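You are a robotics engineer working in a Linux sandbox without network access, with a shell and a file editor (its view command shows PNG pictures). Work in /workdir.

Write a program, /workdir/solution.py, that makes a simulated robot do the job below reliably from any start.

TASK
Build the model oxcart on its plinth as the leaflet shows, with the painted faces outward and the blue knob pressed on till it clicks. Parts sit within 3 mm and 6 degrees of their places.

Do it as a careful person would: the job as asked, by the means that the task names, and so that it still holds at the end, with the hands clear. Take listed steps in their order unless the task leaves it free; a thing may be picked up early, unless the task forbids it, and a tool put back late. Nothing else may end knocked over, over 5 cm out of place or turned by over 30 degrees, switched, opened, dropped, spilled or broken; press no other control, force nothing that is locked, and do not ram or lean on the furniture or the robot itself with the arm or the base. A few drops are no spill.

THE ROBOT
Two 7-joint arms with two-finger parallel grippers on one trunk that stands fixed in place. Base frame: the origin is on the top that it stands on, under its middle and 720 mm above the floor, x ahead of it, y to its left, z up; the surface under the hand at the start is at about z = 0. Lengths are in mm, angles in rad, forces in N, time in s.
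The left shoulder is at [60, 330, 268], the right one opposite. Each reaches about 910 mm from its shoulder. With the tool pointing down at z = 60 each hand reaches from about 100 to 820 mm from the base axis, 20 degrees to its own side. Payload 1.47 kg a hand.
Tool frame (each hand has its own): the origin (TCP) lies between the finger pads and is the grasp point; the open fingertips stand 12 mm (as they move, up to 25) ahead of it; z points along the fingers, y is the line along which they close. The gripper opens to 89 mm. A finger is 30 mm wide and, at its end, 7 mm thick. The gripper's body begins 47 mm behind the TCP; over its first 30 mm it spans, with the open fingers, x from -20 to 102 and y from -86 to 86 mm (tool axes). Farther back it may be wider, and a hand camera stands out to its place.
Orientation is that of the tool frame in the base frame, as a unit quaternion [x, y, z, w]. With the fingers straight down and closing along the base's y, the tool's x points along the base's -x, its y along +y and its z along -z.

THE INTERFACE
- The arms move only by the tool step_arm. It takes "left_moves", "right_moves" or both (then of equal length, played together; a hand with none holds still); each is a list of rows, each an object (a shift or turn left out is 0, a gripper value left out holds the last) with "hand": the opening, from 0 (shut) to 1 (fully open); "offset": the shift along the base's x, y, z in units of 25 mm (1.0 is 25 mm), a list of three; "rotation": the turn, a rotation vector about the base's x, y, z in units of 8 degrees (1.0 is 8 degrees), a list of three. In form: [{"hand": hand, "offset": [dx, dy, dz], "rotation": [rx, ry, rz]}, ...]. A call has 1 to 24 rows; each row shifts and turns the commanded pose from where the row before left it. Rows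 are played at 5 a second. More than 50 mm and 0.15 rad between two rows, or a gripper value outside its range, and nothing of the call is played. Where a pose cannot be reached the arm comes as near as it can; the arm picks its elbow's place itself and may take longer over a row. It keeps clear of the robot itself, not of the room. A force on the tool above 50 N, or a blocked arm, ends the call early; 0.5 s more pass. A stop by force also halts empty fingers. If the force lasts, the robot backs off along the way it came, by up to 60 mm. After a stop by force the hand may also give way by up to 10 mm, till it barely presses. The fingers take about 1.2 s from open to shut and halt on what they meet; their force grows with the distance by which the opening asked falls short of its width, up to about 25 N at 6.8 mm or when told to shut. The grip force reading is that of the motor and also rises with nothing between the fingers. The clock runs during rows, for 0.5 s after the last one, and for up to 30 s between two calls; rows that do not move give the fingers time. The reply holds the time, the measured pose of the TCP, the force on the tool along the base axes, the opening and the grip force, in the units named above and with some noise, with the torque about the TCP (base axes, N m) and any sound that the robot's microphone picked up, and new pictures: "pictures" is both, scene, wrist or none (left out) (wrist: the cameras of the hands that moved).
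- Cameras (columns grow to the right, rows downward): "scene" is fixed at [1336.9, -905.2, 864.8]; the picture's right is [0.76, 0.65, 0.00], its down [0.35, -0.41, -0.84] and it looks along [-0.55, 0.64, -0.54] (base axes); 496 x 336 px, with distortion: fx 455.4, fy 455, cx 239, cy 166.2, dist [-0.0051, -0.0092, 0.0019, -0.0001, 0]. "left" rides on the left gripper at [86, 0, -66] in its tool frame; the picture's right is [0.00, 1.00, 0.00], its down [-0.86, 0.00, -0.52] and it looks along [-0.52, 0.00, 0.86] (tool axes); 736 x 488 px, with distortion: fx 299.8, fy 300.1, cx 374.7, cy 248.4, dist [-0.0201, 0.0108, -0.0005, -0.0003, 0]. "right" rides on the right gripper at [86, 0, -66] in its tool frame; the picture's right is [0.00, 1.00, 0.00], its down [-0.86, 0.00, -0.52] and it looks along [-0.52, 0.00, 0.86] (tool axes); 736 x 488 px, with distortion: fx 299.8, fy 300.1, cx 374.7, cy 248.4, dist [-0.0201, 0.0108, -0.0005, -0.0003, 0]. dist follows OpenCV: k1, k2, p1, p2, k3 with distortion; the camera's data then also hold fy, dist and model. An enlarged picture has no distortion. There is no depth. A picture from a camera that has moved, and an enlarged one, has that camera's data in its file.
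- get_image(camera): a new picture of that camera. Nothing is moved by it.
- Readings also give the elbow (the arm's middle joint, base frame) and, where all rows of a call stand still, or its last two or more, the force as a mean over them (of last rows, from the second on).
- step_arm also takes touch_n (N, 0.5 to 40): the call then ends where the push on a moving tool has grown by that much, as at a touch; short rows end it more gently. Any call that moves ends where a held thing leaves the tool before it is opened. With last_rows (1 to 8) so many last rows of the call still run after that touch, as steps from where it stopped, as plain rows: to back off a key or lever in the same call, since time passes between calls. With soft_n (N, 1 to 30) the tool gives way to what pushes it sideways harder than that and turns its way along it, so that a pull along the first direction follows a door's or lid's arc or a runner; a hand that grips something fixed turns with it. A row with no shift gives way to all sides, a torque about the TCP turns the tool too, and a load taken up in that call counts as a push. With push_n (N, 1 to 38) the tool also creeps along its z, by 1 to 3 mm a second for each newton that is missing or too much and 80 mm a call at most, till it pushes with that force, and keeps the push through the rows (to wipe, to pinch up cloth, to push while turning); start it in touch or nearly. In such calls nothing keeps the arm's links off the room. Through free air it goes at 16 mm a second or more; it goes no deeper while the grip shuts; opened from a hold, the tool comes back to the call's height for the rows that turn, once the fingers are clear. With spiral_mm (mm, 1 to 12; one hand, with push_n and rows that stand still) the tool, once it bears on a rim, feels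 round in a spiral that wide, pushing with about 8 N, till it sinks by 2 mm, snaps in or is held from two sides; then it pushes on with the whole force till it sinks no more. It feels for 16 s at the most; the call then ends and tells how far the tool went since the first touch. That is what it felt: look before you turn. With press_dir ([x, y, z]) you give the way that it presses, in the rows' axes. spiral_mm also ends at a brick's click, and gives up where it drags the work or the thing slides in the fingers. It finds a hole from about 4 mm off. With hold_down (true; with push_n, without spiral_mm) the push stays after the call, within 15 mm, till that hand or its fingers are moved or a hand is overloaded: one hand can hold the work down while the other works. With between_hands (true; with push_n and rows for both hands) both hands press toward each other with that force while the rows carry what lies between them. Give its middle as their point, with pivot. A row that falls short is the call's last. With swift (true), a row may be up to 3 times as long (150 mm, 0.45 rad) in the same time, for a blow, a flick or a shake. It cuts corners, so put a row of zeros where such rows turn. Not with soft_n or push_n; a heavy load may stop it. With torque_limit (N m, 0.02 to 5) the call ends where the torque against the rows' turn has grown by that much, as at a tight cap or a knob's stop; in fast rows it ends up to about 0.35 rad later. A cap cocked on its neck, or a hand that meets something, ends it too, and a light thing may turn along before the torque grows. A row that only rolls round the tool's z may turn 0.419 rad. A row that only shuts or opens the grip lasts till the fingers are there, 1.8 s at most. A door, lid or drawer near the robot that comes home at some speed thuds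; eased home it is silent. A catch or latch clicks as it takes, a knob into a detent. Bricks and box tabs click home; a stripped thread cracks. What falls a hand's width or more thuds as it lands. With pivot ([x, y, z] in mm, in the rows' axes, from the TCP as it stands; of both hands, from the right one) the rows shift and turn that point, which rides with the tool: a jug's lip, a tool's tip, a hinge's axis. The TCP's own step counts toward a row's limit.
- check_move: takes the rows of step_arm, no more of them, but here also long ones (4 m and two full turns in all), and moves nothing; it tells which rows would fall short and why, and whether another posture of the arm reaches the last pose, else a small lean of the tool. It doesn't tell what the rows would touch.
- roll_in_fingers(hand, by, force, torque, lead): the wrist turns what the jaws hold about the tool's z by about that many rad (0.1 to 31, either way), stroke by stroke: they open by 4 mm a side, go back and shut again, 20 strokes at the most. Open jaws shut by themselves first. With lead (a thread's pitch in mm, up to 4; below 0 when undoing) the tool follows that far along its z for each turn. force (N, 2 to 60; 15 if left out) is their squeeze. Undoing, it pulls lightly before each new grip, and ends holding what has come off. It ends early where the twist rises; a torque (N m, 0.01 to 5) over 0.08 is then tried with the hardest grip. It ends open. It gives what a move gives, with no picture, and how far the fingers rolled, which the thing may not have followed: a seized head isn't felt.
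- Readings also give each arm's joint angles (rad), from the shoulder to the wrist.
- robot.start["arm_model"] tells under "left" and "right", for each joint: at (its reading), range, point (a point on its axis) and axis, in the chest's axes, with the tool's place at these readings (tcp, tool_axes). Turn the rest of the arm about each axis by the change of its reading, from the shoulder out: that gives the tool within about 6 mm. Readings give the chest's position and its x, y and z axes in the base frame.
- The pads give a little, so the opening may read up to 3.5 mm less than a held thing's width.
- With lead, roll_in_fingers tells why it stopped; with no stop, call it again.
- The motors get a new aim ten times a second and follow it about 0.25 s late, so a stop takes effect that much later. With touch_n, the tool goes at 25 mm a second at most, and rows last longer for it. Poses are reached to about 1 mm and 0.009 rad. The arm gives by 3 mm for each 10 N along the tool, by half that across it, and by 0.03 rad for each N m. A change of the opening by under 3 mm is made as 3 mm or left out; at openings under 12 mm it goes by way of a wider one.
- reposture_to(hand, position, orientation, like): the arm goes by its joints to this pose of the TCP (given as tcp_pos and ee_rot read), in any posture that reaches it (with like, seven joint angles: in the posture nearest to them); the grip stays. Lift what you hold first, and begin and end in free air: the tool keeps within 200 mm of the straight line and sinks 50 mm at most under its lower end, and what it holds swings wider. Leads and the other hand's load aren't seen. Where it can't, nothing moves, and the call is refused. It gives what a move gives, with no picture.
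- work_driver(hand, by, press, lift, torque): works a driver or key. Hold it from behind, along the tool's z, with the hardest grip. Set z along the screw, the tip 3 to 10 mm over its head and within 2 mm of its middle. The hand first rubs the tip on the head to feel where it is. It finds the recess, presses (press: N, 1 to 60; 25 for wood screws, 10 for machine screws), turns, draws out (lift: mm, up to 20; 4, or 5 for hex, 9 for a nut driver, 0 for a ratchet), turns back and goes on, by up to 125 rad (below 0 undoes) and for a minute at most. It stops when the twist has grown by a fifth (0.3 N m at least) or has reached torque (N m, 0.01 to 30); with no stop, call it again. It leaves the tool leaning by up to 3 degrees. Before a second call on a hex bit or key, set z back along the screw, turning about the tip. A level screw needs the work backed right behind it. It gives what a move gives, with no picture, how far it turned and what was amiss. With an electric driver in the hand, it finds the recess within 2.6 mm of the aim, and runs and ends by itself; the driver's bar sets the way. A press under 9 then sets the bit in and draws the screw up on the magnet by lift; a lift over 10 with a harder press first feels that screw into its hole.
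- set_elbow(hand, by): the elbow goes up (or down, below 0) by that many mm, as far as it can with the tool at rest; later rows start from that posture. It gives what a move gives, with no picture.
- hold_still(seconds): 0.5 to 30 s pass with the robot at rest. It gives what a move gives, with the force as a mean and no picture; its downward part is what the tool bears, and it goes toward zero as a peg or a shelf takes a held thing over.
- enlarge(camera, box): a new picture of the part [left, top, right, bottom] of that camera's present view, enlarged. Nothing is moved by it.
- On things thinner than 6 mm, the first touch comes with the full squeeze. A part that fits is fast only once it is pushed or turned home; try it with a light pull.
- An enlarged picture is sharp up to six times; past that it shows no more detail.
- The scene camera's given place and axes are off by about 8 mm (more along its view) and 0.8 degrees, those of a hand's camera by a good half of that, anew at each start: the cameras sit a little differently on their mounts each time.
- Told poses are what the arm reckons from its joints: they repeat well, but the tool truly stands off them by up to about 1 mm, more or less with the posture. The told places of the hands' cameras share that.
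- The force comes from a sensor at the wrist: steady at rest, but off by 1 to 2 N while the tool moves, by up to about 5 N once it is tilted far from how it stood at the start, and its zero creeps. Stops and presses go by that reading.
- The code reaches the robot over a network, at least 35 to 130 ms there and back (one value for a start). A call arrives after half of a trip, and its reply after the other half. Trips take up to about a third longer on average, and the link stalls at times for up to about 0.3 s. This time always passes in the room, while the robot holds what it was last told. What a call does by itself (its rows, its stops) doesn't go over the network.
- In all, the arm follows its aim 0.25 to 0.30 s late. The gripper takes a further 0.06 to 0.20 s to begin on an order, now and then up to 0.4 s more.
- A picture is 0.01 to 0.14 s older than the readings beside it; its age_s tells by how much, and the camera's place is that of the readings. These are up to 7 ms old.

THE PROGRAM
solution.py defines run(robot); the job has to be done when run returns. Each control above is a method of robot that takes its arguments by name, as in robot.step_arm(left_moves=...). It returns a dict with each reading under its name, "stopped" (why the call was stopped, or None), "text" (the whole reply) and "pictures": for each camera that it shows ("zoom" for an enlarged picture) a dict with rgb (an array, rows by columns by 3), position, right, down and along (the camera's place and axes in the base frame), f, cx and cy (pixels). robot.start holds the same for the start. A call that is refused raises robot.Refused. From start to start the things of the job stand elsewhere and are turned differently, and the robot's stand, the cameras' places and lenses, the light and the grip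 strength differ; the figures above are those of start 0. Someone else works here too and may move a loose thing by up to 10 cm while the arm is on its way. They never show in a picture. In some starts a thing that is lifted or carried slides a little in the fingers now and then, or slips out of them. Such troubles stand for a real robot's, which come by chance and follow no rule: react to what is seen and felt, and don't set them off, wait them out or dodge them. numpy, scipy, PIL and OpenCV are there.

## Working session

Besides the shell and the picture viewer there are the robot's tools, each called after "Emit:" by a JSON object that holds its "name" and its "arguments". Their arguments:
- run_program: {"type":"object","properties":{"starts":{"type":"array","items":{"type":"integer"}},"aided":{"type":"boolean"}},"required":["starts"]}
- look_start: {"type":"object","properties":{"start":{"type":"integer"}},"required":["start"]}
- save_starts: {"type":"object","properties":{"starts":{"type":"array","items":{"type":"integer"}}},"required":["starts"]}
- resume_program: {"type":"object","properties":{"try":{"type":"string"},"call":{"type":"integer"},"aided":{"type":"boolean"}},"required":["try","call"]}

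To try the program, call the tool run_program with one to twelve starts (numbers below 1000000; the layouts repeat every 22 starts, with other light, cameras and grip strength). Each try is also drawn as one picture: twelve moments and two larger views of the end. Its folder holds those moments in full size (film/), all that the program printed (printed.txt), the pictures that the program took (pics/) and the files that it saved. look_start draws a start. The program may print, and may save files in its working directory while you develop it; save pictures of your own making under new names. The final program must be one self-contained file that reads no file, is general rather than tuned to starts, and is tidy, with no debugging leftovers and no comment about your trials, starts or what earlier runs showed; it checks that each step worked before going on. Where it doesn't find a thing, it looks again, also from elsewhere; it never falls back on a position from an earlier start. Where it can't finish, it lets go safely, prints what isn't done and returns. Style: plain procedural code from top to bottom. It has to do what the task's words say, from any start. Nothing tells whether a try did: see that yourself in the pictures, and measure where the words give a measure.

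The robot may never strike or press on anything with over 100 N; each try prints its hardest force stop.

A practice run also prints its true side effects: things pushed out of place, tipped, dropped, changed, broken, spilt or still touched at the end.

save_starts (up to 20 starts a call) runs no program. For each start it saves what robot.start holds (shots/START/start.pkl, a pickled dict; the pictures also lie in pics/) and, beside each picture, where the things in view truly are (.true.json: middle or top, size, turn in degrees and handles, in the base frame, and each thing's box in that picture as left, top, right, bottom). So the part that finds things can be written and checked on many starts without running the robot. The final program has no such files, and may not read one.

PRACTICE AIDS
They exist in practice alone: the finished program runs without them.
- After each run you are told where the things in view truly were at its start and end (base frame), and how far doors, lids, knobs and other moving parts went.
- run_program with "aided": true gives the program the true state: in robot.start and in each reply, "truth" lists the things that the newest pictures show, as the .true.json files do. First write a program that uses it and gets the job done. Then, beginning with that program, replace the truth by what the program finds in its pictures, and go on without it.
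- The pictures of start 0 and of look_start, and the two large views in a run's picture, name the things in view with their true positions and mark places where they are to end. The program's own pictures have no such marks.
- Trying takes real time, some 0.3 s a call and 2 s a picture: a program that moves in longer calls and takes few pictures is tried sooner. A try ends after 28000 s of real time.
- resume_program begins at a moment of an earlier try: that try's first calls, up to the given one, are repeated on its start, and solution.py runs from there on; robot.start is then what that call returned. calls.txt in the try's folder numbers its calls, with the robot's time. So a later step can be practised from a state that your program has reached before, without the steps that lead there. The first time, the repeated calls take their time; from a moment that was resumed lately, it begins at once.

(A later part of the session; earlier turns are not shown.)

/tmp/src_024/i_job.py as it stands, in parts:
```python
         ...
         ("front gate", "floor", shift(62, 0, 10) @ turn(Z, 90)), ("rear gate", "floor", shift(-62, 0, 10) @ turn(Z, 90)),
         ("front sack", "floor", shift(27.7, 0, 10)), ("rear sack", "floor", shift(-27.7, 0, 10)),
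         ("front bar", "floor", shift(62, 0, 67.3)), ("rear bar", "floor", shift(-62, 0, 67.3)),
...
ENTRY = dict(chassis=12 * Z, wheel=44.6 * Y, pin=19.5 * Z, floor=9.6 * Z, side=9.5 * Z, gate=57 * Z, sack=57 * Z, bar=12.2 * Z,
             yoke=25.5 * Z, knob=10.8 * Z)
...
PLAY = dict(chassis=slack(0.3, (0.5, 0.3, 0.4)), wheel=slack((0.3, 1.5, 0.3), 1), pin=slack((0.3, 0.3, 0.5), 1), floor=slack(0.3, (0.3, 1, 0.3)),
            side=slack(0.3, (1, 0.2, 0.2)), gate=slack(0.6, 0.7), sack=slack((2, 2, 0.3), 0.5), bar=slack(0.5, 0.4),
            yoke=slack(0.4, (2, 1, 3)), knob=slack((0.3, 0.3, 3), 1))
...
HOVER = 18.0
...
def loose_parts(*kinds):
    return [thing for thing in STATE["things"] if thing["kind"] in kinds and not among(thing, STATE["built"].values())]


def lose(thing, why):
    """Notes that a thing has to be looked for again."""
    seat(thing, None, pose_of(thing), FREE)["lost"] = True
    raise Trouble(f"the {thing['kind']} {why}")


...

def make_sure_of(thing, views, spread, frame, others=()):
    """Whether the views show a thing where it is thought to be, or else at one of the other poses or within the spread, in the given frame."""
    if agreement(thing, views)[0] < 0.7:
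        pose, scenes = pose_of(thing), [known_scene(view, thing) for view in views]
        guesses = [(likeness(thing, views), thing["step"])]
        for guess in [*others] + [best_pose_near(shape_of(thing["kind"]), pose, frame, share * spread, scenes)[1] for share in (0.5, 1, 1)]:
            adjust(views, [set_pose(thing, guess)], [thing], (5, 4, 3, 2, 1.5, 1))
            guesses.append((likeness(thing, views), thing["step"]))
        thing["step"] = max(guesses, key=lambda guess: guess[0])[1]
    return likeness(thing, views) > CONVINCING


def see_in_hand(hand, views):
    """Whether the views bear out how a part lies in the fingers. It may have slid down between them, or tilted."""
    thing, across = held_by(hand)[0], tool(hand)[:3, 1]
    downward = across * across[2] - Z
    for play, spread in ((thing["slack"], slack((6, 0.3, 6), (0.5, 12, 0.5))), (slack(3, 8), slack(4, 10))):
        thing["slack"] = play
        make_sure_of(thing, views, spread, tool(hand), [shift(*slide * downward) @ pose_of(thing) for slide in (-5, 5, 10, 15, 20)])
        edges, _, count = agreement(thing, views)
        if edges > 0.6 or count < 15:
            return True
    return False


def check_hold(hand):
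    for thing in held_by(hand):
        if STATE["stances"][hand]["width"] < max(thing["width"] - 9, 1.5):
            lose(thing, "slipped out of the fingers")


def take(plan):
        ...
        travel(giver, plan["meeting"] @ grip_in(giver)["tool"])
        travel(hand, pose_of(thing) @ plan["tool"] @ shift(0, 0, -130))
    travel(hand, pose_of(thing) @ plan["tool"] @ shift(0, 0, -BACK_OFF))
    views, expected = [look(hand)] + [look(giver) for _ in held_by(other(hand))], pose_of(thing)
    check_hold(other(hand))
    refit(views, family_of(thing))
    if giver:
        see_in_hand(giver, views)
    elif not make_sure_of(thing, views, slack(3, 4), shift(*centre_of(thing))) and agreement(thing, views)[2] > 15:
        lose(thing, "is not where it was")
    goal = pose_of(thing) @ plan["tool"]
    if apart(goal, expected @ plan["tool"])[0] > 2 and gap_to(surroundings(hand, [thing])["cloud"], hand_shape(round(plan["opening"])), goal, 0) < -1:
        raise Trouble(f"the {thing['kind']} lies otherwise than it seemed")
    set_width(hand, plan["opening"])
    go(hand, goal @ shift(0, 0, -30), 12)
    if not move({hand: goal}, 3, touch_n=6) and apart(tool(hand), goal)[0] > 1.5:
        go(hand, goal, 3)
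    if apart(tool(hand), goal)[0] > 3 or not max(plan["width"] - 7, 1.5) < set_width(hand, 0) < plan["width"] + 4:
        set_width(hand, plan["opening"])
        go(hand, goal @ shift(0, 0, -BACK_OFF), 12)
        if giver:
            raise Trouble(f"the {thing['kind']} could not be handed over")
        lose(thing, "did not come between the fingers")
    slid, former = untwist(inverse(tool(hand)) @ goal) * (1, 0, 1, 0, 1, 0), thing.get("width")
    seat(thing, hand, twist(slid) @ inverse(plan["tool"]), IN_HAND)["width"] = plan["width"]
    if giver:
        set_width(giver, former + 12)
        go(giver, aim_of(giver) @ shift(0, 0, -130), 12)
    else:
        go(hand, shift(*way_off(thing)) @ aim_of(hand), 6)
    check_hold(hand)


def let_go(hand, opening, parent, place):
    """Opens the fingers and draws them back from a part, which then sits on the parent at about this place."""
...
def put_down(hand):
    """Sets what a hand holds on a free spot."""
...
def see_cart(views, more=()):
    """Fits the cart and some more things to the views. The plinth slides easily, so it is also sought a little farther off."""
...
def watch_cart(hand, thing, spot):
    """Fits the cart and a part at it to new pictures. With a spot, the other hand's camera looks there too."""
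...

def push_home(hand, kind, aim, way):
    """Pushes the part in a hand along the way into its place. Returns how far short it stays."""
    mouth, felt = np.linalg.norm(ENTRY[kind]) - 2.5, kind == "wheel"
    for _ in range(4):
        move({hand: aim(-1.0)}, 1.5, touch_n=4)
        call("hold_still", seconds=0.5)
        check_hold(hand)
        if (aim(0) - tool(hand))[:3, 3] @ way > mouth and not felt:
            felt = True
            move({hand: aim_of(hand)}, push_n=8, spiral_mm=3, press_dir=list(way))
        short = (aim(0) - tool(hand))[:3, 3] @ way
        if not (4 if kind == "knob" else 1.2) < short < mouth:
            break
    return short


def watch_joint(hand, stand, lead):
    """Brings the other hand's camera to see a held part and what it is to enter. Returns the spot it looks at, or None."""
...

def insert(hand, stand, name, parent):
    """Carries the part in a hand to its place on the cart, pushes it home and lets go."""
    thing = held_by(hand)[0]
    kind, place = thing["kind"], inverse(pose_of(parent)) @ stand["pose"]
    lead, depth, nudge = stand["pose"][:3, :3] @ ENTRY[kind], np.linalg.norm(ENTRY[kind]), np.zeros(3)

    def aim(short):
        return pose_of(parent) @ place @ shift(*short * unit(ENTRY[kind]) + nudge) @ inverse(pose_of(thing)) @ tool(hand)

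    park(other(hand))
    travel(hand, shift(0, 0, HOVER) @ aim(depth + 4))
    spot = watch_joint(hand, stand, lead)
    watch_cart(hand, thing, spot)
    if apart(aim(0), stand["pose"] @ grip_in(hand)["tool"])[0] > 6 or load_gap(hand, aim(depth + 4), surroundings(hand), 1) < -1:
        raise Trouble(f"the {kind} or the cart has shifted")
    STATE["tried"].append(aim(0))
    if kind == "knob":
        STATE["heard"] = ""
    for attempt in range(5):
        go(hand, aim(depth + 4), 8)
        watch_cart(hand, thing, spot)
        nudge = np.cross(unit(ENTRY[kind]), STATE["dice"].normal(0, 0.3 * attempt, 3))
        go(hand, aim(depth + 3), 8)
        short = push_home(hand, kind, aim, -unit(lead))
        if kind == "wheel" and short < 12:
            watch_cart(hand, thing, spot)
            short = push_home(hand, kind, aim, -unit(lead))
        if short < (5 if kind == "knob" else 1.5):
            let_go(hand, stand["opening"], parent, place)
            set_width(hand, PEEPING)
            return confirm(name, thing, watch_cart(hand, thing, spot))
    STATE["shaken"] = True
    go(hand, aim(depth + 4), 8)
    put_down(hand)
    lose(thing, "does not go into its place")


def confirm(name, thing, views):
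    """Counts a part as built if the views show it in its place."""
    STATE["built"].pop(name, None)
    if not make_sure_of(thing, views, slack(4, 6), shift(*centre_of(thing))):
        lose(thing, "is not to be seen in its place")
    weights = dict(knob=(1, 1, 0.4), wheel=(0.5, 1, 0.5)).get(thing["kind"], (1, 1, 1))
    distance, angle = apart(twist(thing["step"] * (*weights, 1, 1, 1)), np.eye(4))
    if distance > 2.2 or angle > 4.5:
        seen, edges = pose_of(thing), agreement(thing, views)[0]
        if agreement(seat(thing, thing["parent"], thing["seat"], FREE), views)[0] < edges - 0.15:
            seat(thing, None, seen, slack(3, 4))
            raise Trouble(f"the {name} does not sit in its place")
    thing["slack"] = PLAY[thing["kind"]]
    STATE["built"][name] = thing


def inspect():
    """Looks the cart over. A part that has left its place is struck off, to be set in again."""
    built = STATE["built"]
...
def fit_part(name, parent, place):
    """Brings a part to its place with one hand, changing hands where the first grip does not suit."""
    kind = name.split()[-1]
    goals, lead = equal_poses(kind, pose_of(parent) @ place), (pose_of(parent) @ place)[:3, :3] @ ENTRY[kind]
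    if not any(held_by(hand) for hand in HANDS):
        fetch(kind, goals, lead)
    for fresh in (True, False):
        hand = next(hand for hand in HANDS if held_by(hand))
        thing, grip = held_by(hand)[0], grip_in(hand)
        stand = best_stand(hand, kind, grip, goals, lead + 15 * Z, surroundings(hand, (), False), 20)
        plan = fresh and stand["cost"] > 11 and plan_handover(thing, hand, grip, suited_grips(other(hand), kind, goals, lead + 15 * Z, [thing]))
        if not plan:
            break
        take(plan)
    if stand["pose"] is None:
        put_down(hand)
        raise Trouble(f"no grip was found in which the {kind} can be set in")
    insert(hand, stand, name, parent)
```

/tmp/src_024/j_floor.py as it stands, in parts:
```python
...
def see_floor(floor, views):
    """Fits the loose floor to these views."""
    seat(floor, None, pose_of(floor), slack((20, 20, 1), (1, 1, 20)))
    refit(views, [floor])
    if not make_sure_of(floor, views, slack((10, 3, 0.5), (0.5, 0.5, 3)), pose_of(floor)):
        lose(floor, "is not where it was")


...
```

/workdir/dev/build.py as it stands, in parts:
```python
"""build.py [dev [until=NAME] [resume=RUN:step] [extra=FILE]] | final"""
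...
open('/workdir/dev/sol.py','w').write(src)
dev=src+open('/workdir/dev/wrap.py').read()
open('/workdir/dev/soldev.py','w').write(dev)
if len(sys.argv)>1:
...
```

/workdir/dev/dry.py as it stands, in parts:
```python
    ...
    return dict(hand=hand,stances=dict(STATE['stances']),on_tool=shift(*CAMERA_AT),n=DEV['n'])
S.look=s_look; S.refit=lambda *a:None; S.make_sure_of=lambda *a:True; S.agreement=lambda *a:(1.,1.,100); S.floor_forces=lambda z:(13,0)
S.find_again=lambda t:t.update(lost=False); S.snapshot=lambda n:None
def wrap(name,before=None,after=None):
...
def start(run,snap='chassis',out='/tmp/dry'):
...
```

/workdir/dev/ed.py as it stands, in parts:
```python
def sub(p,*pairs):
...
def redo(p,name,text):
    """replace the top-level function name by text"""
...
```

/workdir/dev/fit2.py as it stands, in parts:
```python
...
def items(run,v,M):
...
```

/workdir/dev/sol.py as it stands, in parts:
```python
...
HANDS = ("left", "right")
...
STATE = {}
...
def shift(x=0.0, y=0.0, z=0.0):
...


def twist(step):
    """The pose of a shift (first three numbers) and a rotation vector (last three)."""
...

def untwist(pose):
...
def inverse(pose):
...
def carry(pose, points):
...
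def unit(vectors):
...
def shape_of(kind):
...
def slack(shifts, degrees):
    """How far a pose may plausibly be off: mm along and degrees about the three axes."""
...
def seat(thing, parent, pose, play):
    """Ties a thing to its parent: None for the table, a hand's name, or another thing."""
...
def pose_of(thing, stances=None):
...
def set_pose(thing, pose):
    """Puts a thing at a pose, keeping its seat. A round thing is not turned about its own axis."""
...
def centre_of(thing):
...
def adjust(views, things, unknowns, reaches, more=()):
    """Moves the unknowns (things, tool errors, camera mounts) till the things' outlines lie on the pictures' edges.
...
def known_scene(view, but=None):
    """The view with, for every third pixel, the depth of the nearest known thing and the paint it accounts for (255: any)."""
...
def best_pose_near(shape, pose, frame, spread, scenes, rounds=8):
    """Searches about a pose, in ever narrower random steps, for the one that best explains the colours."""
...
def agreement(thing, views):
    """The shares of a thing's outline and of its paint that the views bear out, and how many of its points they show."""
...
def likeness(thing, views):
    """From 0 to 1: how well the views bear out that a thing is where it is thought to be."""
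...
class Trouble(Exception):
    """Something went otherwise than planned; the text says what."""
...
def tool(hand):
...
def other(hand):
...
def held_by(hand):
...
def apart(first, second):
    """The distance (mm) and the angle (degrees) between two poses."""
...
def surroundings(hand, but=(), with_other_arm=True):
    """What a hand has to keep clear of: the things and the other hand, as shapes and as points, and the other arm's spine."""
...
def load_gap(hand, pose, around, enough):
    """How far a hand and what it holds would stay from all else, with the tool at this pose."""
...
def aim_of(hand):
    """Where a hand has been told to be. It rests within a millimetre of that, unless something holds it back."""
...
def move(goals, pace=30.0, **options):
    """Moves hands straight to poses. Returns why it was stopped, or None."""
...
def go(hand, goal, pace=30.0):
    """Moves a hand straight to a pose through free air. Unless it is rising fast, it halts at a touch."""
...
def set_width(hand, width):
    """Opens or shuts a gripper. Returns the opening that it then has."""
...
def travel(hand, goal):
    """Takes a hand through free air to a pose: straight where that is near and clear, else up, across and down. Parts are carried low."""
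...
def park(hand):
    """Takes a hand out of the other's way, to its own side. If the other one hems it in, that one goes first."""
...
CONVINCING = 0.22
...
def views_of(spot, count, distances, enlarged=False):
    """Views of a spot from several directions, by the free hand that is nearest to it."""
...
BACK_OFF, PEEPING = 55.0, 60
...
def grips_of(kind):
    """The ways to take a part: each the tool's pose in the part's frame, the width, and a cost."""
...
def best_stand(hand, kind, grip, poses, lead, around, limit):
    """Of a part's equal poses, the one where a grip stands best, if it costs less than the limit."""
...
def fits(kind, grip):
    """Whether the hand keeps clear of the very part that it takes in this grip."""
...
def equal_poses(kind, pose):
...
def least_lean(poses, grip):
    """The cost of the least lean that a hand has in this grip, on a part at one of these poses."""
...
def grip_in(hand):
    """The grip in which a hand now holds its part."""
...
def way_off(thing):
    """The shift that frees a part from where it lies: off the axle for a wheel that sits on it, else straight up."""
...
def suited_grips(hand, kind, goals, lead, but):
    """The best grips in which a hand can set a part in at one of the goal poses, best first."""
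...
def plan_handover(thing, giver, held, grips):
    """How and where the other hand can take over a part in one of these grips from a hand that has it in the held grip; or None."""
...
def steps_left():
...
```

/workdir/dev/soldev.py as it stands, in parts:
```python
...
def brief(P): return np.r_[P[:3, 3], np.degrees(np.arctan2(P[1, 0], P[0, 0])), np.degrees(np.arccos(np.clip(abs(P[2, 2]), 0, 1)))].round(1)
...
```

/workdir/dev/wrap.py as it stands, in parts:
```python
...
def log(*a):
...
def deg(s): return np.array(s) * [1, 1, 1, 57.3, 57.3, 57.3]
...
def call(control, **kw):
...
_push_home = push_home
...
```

```bash
cd /workdir/dev; ./lg 024_start18 516 600 140 | grep -vE "hold|repo|step1 [lr].*w(60|88|24)" | grep -E "step|after|TROUBLE" | sed -E 's/ +/ /g' | cut -c1-100 | head -24; ./lg 024_start21 268 290 140 | grep -vE "hold|repo" | cut -c1-110 | head -12;  ./lg 024_start18 190 195 250 | tail -3
```

```text
 516 step1 l[381.2 -22.3 221.5 90.3 0.1] w59.9 F[0.4 0.5 0.1] 
 518 step1 r[247.7 -99.5 368.1 -149.7 34.9] w59.6 F[0.5 -0.2 -0.1] 
 525 step3 t12 r[379.7 -24.1 169.9 -90 2.9] w24.9 F[0.7 -0.4 0.2] 
 526 step10 t6 r[380.5 -24 140 -90 2.9] w24.9 F[0.5 -0.4 0.3] 
 527 step1 r[380.1 -23.9 139.6 -89.8 2.4] w5.9 F[-0.4 -0.5 0.1] 
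 529 step11 t12 r[380.7 -23.6 202.3 -90 2.8] w5.9 F[0.7 -0.1 -1.1] 
 530 step2 t12 r[380.1 -24.1 219.1 -89.8 0.3] w5.9 F[0.8 -0.4 -0.9] 
 538 step3 t12 r[380.4 -17.2 197 -90 2.5] w5.9 F[0.8 -0.3 0.1] 
 543 step1 t12 r[379.8 -22.3 196.9 -90.6 1] w5.9 F[1.1 -0.4 -0.1] 
 544 step24 t4 r[380.1 -22.3 160.5 -90.5 1] w5.9 F[0.6 -0.3 0.1] 
 545 step17 t4 r[378.9 -21.4 141 -90.6 1] w5.9 F[0.3 -0.3 0.8] TOUCH
 547 step4 t4 r[379.1 -21.6 140.5 -90.6 1] w5.9 F[0 -0.2 1] TOUCH
 549 step4 t4 r[379.1 -22 140.3 -90.6 1] w5.9 F[0.1 0.1 1.2] TOUCH
 551 step3 t4 r[378.6 -21.9 139.3 -90.6 1] w5.9 F[0.3 -0.3 1.3] TOUCH
 after [-0.9 1.3 -2.8 -0.1 -0.1 0.1] left 2.7
 553 step8 t12 r[378.6 -22 197.7 -90.5 1] w5.9 F[0.9 -0.3 -0.2] 
 558 step1 t12 r[379.7 -22.3 197.5 -89.5 0.6] w5.9 F[0.8 -0.1 -0.2] 
 559 step24 t4 r[379.2 -22.3 161.1 -89.5 0.6] w5.9 F[1 -0.3 -0.1] 
 560 step17 t4 r[378.7 -22 141.7 -89.6 0.6] w5.9 F[-0.5 0.2 0.6] TOUCH
 562 step4 t4 r[378.7 -22.1 141.1 -89.6 0.6] w5.9 F[0.3 -0.3 0.8] TOUCH
 564 step4 t4 r[378.4 -22.1 140.2 -89.7 0.7] w5.9 F[0.8 -0.4 1] TOUCH
 566 step3 t4 r[378.5 -22.2 139.3 -89.4 0.8] w5.9 F[-0.1 -0.7 1.4] TOUCH
 after [-1.5 1.8 -2.2 -0.3 -0 0.1] left 2.2
 568 step8 t12 r[379.2 -21.6 198.1 -89.2 0.7] w5.9 F[0.9 -0.4 -0.3] 
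 268 step4 t12 r[408.8 -184.8 149.7 91.5 14.8] w12.8 F[0.7 0.7 -0.8] 
 fit [271, 273] plinth[-0.1 1 0 0.2 0 -0][0.9 0.71 192] pin[-0.8 1.4 0.5 1.7 1 -0][0.81 0.62 76]
 274 step3 t12 r[409.5 -184.8 130.8 91.4 13.2] w12.8 F[0.8 0.5 -0.8] 
 fit [276, 278] plinth[0.1 -0 0 -0 0 -0][0.9 0.7 174] pin[0.3 -0.2 0 -1 -0.6 0][0.77 0.5 57]
 279 step1 t12 r[410 -185.8 129.6 91.4 14.2] w12.8 F[0.6 0.8 -0.7] 
 before [5.3 1.8 -21.4 0.2 -0.2 0]
 280 step16 t4 r[409.8 -185.6 125.5 91.4 14.2] w12.8 F[0.2 0.7 1.2] TOUCH
 282 step1 push_n=8 spiral_mm=3 r[417.8 -188.1 101 91.6 14.3] w12.8 F[0 0.4 5.6] stopped in row 1 (right hand)
 after [-4.2 9.6 5.7 -1.4 -0.2 -0.2] left -6.6
 283 step1 r[417.7 -188.3 101.3 91.6 14.2] w30.4 F[0.6 0.3 1] 
 285 step6 t12 r[417 -202 154.7 91.5 14.3] w30.4 F[0.3 0.5 -0.4] 
 286 step1 r[417 -202.1 154.5 91.5 14.3] w60.4 F[0.2 0.7 -0.5] 
 193 step1 t12 r[440.9 74.7 149.8 90.8 15] w12.9 F[0.9 -0.1 -0.2] 
 194 repo l[346.1 444.7 396.1 -95.3 14] w88.8 F[0.5 0.3 0.1] 
 TROUBLE 194 reposture_to was refused (it found no way there; nothing moved)
```

```bash
cd /workdir/dev; ./lg 024_start16 97 101 100| grep -v fit | head -5; ./lg 024_start21 142 146 100 | head -5; ./lg 024_start29 435 439 100 | head -5; ./lg 024_start17 781 786 100 | head -6; ./lg 024_start20 700 916 100 | grep -A1 -B2 spiral | tail -4;  ./py - <<'E'
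from ed import *
sub('src/i_job.py','shift(27.7, 0, 10)','shift(28, 0, 10)','shift(-27.7, 0, 10)','shift(-28, 0, 10)')
redo('src/i_job.py','make_sure_of','''
def make_sure_of(thing, views, spread, frame, others=()):
    """Fits a thing at one of the other poses or within the spread, in the given frame, if the views bear that out better. Returns its likeness."""
    edges = agreement(thing, views)[0]
    if edges < 0.88:
        pose, guesses = pose_of(thing), [(1.04 * likeness(thing, views), thing["step"])]
        starts = [(guess, (2.5, 2, 1.5, 1)) for guess in others]
        if edges < 0.7:
            scenes = [known_scene(view, thing) for view in views]
            starts += [(best_pose_near(shape_of(thing["kind"]), pose, frame, share * spread, scenes)[1], (5, 4, 3, 2, 1.5, 1)) for share in (0.5, 1, 1)]
        for guess, reaches in starts:
            adjust(views, [set_pose(thing, guess)], [thing], reaches)
            guesses.append((likeness(thing, views), thing["step"]))
        thing["step"] = max(guesses, key=lambda guess: guess[0])[1]
    return likeness(thing, views)
''')
sub('src/i_job.py','for slide in (-5, 5, 10, 15, 20)]','for slide in range(-6, 22, 3)]',
'elif not make_sure_of(thing, views, slack(3, 4), shift(*centre_of(thing))) and agreement','elif make_sure_of(thing, views, slack(3, 4), shift(*centre_of(thing))) < 0.6 * CONVINCING and agreement',
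'''IN_HAND)["width"] = plan["width"]''','''IN_HAND).update(width=plan["width"], doubted=False)''')
sub('src/j_floor.py','if not make_sure_of(floor, views, slack((10, 3, 0.5), (0.5, 0.5, 3)), pose_of(floor)):','if make_sure_of(floor, views, slack((10, 3, 0.5), (0.5, 0.5, 3)), pose_of(floor)) < CONVINCING:')
redo('src/i_job.py','push_home','''
def line_up(hand, goal, way):
    """Brings the part in a hand more nearly onto its way than the arm does by itself. Returns the shift by which it is aimed off for that."""
    foot, offset = (inverse(tool(hand)) @ pose_of(held_by(hand)[0]))[:3, 3], np.zeros(3)
    for _ in range(5):
        go(hand, shift(*offset) @ goal, 8)
        call("hold_still", seconds=0.5)
        miss = np.cross(way, np.cross(carry(goal, foot) - carry(tool(hand), foot), way))
        if np.linalg.norm(miss) < 0.6:
            break
        offset = offset + 0.6 * miss
    return shift(*offset)


def push_home(hand, kind, goal, way, spiral):
    """Pushes the part in a hand along the way till the tool is at the goal, feeling for the hole in so wide a spiral. Returns how far short it stays."""
    mouth = np.linalg.norm(ENTRY[kind]) - 2.5
    for _ in range(4):
        move({hand: shift(*way) @ goal}, 1.5, touch_n=4)
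        call("hold_still", seconds=0.5)
        check_hold(hand)
        if (goal - tool(hand))[:3, 3] @ way > mouth and spiral:
            move({hand: aim_of(hand)}, push_n=8, spiral_mm=spiral, press_dir=list(way))
            spiral = 0
        short = (goal - tool(hand))[:3, 3] @ way
        if not (4 if kind == "knob" else 1.2) < short < mouth:
            break
    return short
''')
redo('src/i_job.py','insert','''
def insert(hand, stand, name, parent):
    """Carries the part in a hand to its place on the cart, pushes it home and lets go."""
    thing = held_by(hand)[0]
    kind, place = thing["kind"], inverse(pose_of(parent)) @ stand["pose"]
    lead, depth = stand["pose"][:3, :3] @ ENTRY[kind], np.linalg.norm(ENTRY[kind])

    def aim(short):
        return pose_of(parent) @ place @ shift(*short * unit(ENTRY[kind])) @ inverse(pose_of(thing)) @ tool(hand)

    park(other(hand))
    travel(hand, shift(0, 0, HOVER) @ aim(depth + 4))
    spot = watch_joint(hand, stand, lead)
    watch_cart(hand, thing, spot)
    if apart(aim(0), stand["pose"] @ grip_in(hand)["tool"])[0] > 6 or load_gap(hand, aim(depth + 4), surroundings(hand), 1) < -1:
        raise Trouble(f"the {kind} or the cart has shifted")
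    STATE["tried"].append(aim(0))
    if kind == "knob":
        STATE["heard"] = ""
    for attempt in range(8):
        go(hand, aim(depth + 4), 8)
        watch_cart(hand, thing, spot)
        way = unit((aim(0) - aim(1))[:3, 3])
        nudge = shift(*np.cross(way, STATE["dice"].normal(0, min(0.25 * attempt, 0.8), 3)))
        offset = line_up(hand, nudge @ aim(4 if kind == "sack" else depth + 3), way) @ nudge
        # A spiral presses hard enough to tip the body off the chassis, if it bears on the body's rear end.
        spiral = 0 if name.startswith("rear") or kind == "wheel" else 3 if kind in ("yoke", "knob") else min(attempt, 2)
        short = push_home(hand, kind, offset @ aim(0), way, spiral)
        if kind == "wheel" and short < 12:
            watch_cart(hand, thing, spot)
            short = push_home(hand, kind, offset @ aim(0), way, spiral)
        if short < (1.5 if kind == "wheel" else 4.5) and apart(tool(hand), aim(short))[0] < 4.5:
            let_go(hand, stand["opening"], parent, place)
            set_width(hand, PEEPING)
            return confirm(name, thing, watch_cart(hand, thing, spot))
        go(hand, shift(*(short - depth - 4) * way) @ aim_of(hand), 6)
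    STATE["shaken"] = True
    put_down(hand)
    lose(thing, "does not go into its place")
''')
redo('src/i_job.py','confirm','''
def confirm(name, thing, views):
    """Counts a part as built if the views show it in its place, or not much better anywhere near it."""
    STATE["built"].pop(name, None)
    best = make_sure_of(thing, views, slack(4, 6), shift(*centre_of(thing)))
    seen = pose_of(thing)
    adjust(views, [seat(thing, thing["parent"], thing["seat"], PLAY[thing["kind"]])], [thing], (2, 1.5, 1))
    if likeness(thing, views) < 0.72 * max(best, CONVINCING):
        set_pose(thing, seen)
        if best < CONVINCING:
            lose(thing, "is not to be seen in its place")
    weights = dict(knob=(1, 1, 0.4), wheel=(0.5, 1, 0.5)).get(thing["kind"], (1, 1, 1))
    distance, angle = apart(twist(thing["step"] * (*weights, 1, 1, 1)), np.eye(4))
    if distance > 2.2 or angle > 4.5:
        seat(thing, None, seen, slack(3, 4))
        raise Trouble(f"the {name} does not sit in its place")
    STATE["built"][name] = thing
''')
sub('src/i_job.py','''    """Brings a part to its place with one hand, changing hands where the first grip does not suit."""
    kind = name.split()[-1]
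    goals, lead = equal_poses(kind, pose_of(parent) @ place), (pose_of(parent) @ place)[:3, :3] @ ENTRY[kind]
''','''    """Brings a part to its place, changing hands where the first grip does not suit. One that seems to be nearly there gets a second look first."""
    kind = name.split()[-1]
    goals, lead = equal_poses(kind, pose_of(parent) @ place), (pose_of(parent) @ place)[:3, :3] @ ENTRY[kind]
    for thing, goal in itertools.product(loose_parts(kind), goals):
        pose = pose_of(thing)
        if thing["parent"] is None and not thing.get("doubted") and apart(pose, goal)[0] < 6 and apart(pose, goal)[1] < 10:
            views = views_of(centre_of(thing), 3, (220, 280, 340), True)
            set_pose(seat(thing, parent, inverse(pose_of(parent)) @ goal, slack(3, 4)), pose)["doubted"] = True
            see_cart(views, [thing])
            return confirm(name, thing, views)
''')
sub('dev/wrap.py','''def push_home(hand, kind, aim, way):
    log('  before', deg(untwist(inverse(aim(0)) @ tool(hand))).round(1))
    left = _push_home(hand, kind, aim, way)
    log('  after', deg(untwist(inverse(aim(0)) @ tool(hand))).round(1), 'left %.1f' % left); return left''','''def push_home(hand, kind, goal, way, spiral):
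    log('  before', np.r_[np.cross(way, (tool(hand) - goal)[:3, 3]), deg(untwist(inverse(goal) @ tool(hand)))[3:]].round(1))
    left = _push_home(hand, kind, goal, way, spiral)
    log('  after', np.r_[np.cross(way, (tool(hand) - goal)[:3, 3]), deg(untwist(inverse(goal) @ tool(hand)))[3:]].round(1), 'left %.1f' % left); return left''')
sub('dev/dry.py','S.make_sure_of=lambda *a:True;','S.make_sure_of=lambda *a:1.; S.adjust=lambda *a:None; S.likeness=lambda *a:1.;')
E
python build.py
```

```text
 97 step10 t6 r[501.8 -429.7 104.9 -1.4 0.2] w29.9 F[-0.3 -0.4 0.5] 
 98 step1 r[501.8 -429.7 105 -1.4 0.3] w11.2 F[-0.3 -0.4 0.6] 
 100 step7 t12 r[501.7 -430 145.6 -1.4 0.4] w11.2 F[-0.2 -0.5 -0.3] 
 101 step24 r[488.9 -333 217.4 34 0.5] w0.0 F[-0.7 -0.1 0.3] stopped in row 13 (right hand): the hel
 TROUBLE 101 the right hand was stopped in row 13 (right hand): the held thing left the tool; the co
 142 step10 t6 r[508.1 -260.1 104.6 -0.2 0.3] w29.6 F[0 0.2 0.4] 
 143 step1 r[507.9 -260 106 -0.2 0.3] w11.2 F[-0 0.2 0.3] 
 145 step7 t12 r[508.2 -260.2 145.5 -0.2 0.3] w11.2 F[0.1 0 -0.2] 
 146 step24 r[448.9 -226.3 185.1 103.9 0.6] w0.0 F[-0.2 0 0.3] stopped in row 20 (right hand): the h
 TROUBLE 146 the right hand was stopped in row 20 (right hand): the held thing left the tool; the co
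 435 step3 t12 l[439.7 334.4 114.1 0.2 0.3] w25.9 F[-0.4 -0.4 0.2] 
 436 step11 t6 l[440.2 334.4 84.7 0.1 0.2] w25.9 F[0.1 -0.7 0.3] 
 437 step1 l[440.1 334.3 84.4 0.1 0.6] w6.7 F[-0.3 -0.8 0.2] 
 439 step7 t12 l[439.8 334.3 106.9 0.1 0.6] w0.0 F[-0.1 -0.8 -0.2] stopped in row 4 (left hand): the
 TROUBLE 439 the left hand was stopped in row 4 (left hand): the held thing left the tool; the comma
 782 step11 t12 r[384.8 -266.5 87.6 -0.6 3.3] w77.9 F[-0.9 -1 0] 
 take gate HANDOVER left [355.8 -266.8 66.9 89.3 87.5] tool [420.5 -260.5 69.4 -90.7 87.5] cost 1.75
 783 step1 l[330.1 480.3 299.8 -90.1 0.3] w59.8 F[0.7 -0.6 0.1] 
 785 step24 r[458.3 -252.7 87.1 68.5 37.9] w77.9 F[-1.4 -0.5 0.3] 
 786 step13 r[479.9 -248.8 91.2 105.6 51.8] w20.7 F[-1.5 0 1.1] stopped in row 7 (right hand): the h
 TROUBLE 786 the right hand was stopped in row 7 (right hand): the held thing left the tool; the com
 before [0 -0.7 -28.6 -0.3 -0.2 -0.2]
 810 step20 t4 l[593.9 -126.6 133.3 92.3 2.1] w16.0 F[0.8 -0.5 -0.5] TOUCH
 812 step1 push_n=8 spiral_mm=3 l[593.6 -126.5 103 93.8 1.6] w16.0 F[1.3 -1 6.2] stopped in row 1 (l
 after [-0 -0.5 5.8 -0.8 1 -1.7] left -5.8
```

```bash
cd /workdir/dev; cat > t24.py <<'E'
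from dry import *
import collections
for i in sys.argv[1:]:
    start(f'/tmp/drop/{i}/s.pkl',out='/tmp/x'); name,par,place=steps_left()[0]; k=name.split()[-1]; t=loose_parts(k)[0]; P=pose_of(STATE['built'][par])@place
    goals,lead=equal_poses(k,P),P[:3,:3]@ENTRY[k]+15*Z
    t0=time.process_time(); tk={h:suited_grips(other(h),k,goals,lead,[t]) for h in HANDS}
    print(i,name,brief(pose_of(t)),'takers',{h:collections.Counter(tuple((g['tool'][:3,3]/12).round().astype(int).tolist()) for g in v).most_common(5) for h,v in tk.items()},'%.0fs'%(time.process_time()-t0))
    starts=np.array(equal_poses(k,pose_of(t))); ok=[]
    for g in grips_of(k):
        if least_lean(starts,g)<4.5 and fits(k,g):
            for h in HANDS:
                s=best_stand(h,k,g,starts,way_off(t),surroundings(h,[t],False),25)
                if s['pose'] is not None: ok.append((s['cost']+g['cost'],h,g))
    ok.sort(key=lambda o:o[0]); print(len(ok),'%.0fs'%(time.process_time()-t0))
    for c,h,g in ok[:5]:
        t1=time.process_time(); print('  ',round(c,1),h,g['tool'][:3,3].round(),g['tool'][:3,2].round(1),g['width'],bool(plan_handover(t,h,g,tk[h])),'%.1fs'%(time.process_time()-t1))
E
./py t24.py 6 21 5 7
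```

```text
6 right side [409.4 201.   17.5  85.7  90. ] takers {'left': [((0, 0, 5), 12)], 'right': [((0, 0, 5), 12)]} 4s
217 17s
   4.0 left [ 0. 17. 26.] [-0. -1.  0.] 51.3 False 0.0s
   4.0 left [-0. 17. 26.] [ 0. -1.  0.] 51.3 False 0.0s
   4.1 left [30. 17. 26.] [-0. -1.  0.] 51.3 False 0.0s
   4.1 left [30. 17. 26.] [ 0. -1.  0.] 51.3 False 0.0s
   4.4 left [ 0. 19. 26.] [-0. -1.  0.] 51.3 False 0.0s
21 right side [467.5 245.3  17.9 -81.8  90. ] takers {'left': [((0, 0, 5), 12)], 'right': [((0, 0, 5), 12)]} 1s
246 14s
   4.0 left [-30.  17.  26.] [-0. -1.  0.] 51.3 False 0.0s
   4.0 left [-30.  17.  26.] [ 0. -1.  0.] 51.3 False 0.0s
   4.0 left [30. 17. 26.] [-0. -1.  0.] 51.3 False 0.0s
   4.0 left [30. 17. 26.] [ 0. -1.  0.] 51.3 False 0.0s
   4.0 left [ 0. 17. 26.] [-0. -1.  0.] 51.3 False 0.0s
5 left side [ 339.6   -2.1   19.5 -116.4   90. ] takers {'left': [((0, 0, 5), 12)], 'right': [((0, 0, 5), 12)]} 2s
0 6s
7 front gate [474.2  58.2  17.7 168.5  90. ] takers {'left': [((0, 0, 4), 20), ((1, 0, 4), 8), ((-1, 0, 4), 8), ((0, 0, 5), 4)], 'right': [((0, 0, 4), 20), ((1, 0, 4), 8), ((-1, 0, 4), 8), ((0, 0, 5), 4)]} 12s
0 39s
```

```bash
cd /workdir; ls; ls src dev; wc -l src/*.py; cd dev && python build.py dev && (time ./py dry.py 022_start5 2>&1 | tail -60)
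```

```text
dev
pics
runs
shots
solution.py
src
start0
dev:
ba.py
build.py
cal4.py
drop.py
dry.py
dv.py
e1.py
e2.py
e3.py
e4.py
e5.py
e6.py
e7.py
e8.py
ed.py
ev
fake.py
fit2.py
fitdim.py
geo.py
ld.py
ld2.py
lg
lm.py
mont.py
om.py
ortho.py
parts0.py
parts1.py
py
sol.py
soldev.py
st004.pkl
st005.pkl
st2.pkl
t1.py
t10.py
t11.py
t12.py
t13.py
t14.py
t2.py
t20.py
t21.py
t22.py
t23.py
t24.py
t3.py
t4.py
t5.py
t6.py
t7.py
t8.py
t9.py
truth.py
vw.py
why.py
wrap.py
x1.py
xlib.py

src:
a_geometry.py
b_shapes.py
c_vision.py
d_fit.py
e_find.py
f_arm.py
g_look.py
h_plan.py
i_job.py
j_floor.py
k_knob.py
z_run.py
   160 src/a_geometry.py
    86 src/b_shapes.py
   105 src/c_vision.py
   147 src/d_fit.py
   268 src/e_find.py
   359 src/f_arm.py
   146 src/g_look.py
   228 src/h_plan.py
   347 src/i_job.py
   140 src/j_floor.py
    49 src/k_knob.py
    81 src/z_run.py
  2116 total
022_start5 OK calls 464 cpu 102 chas:r0 whee:r0 whee:r0 pin:r2 pin:r2 bar:l1 side:l2 side:l2 gate:l0 gate:l0 sack:l0 sack:l0 bar:l3 bar:l3 yoke:r2 knob:r1 | 140:put bar |
real	1m43.300s
user	1m41.569s
sys	0m0.574s
```

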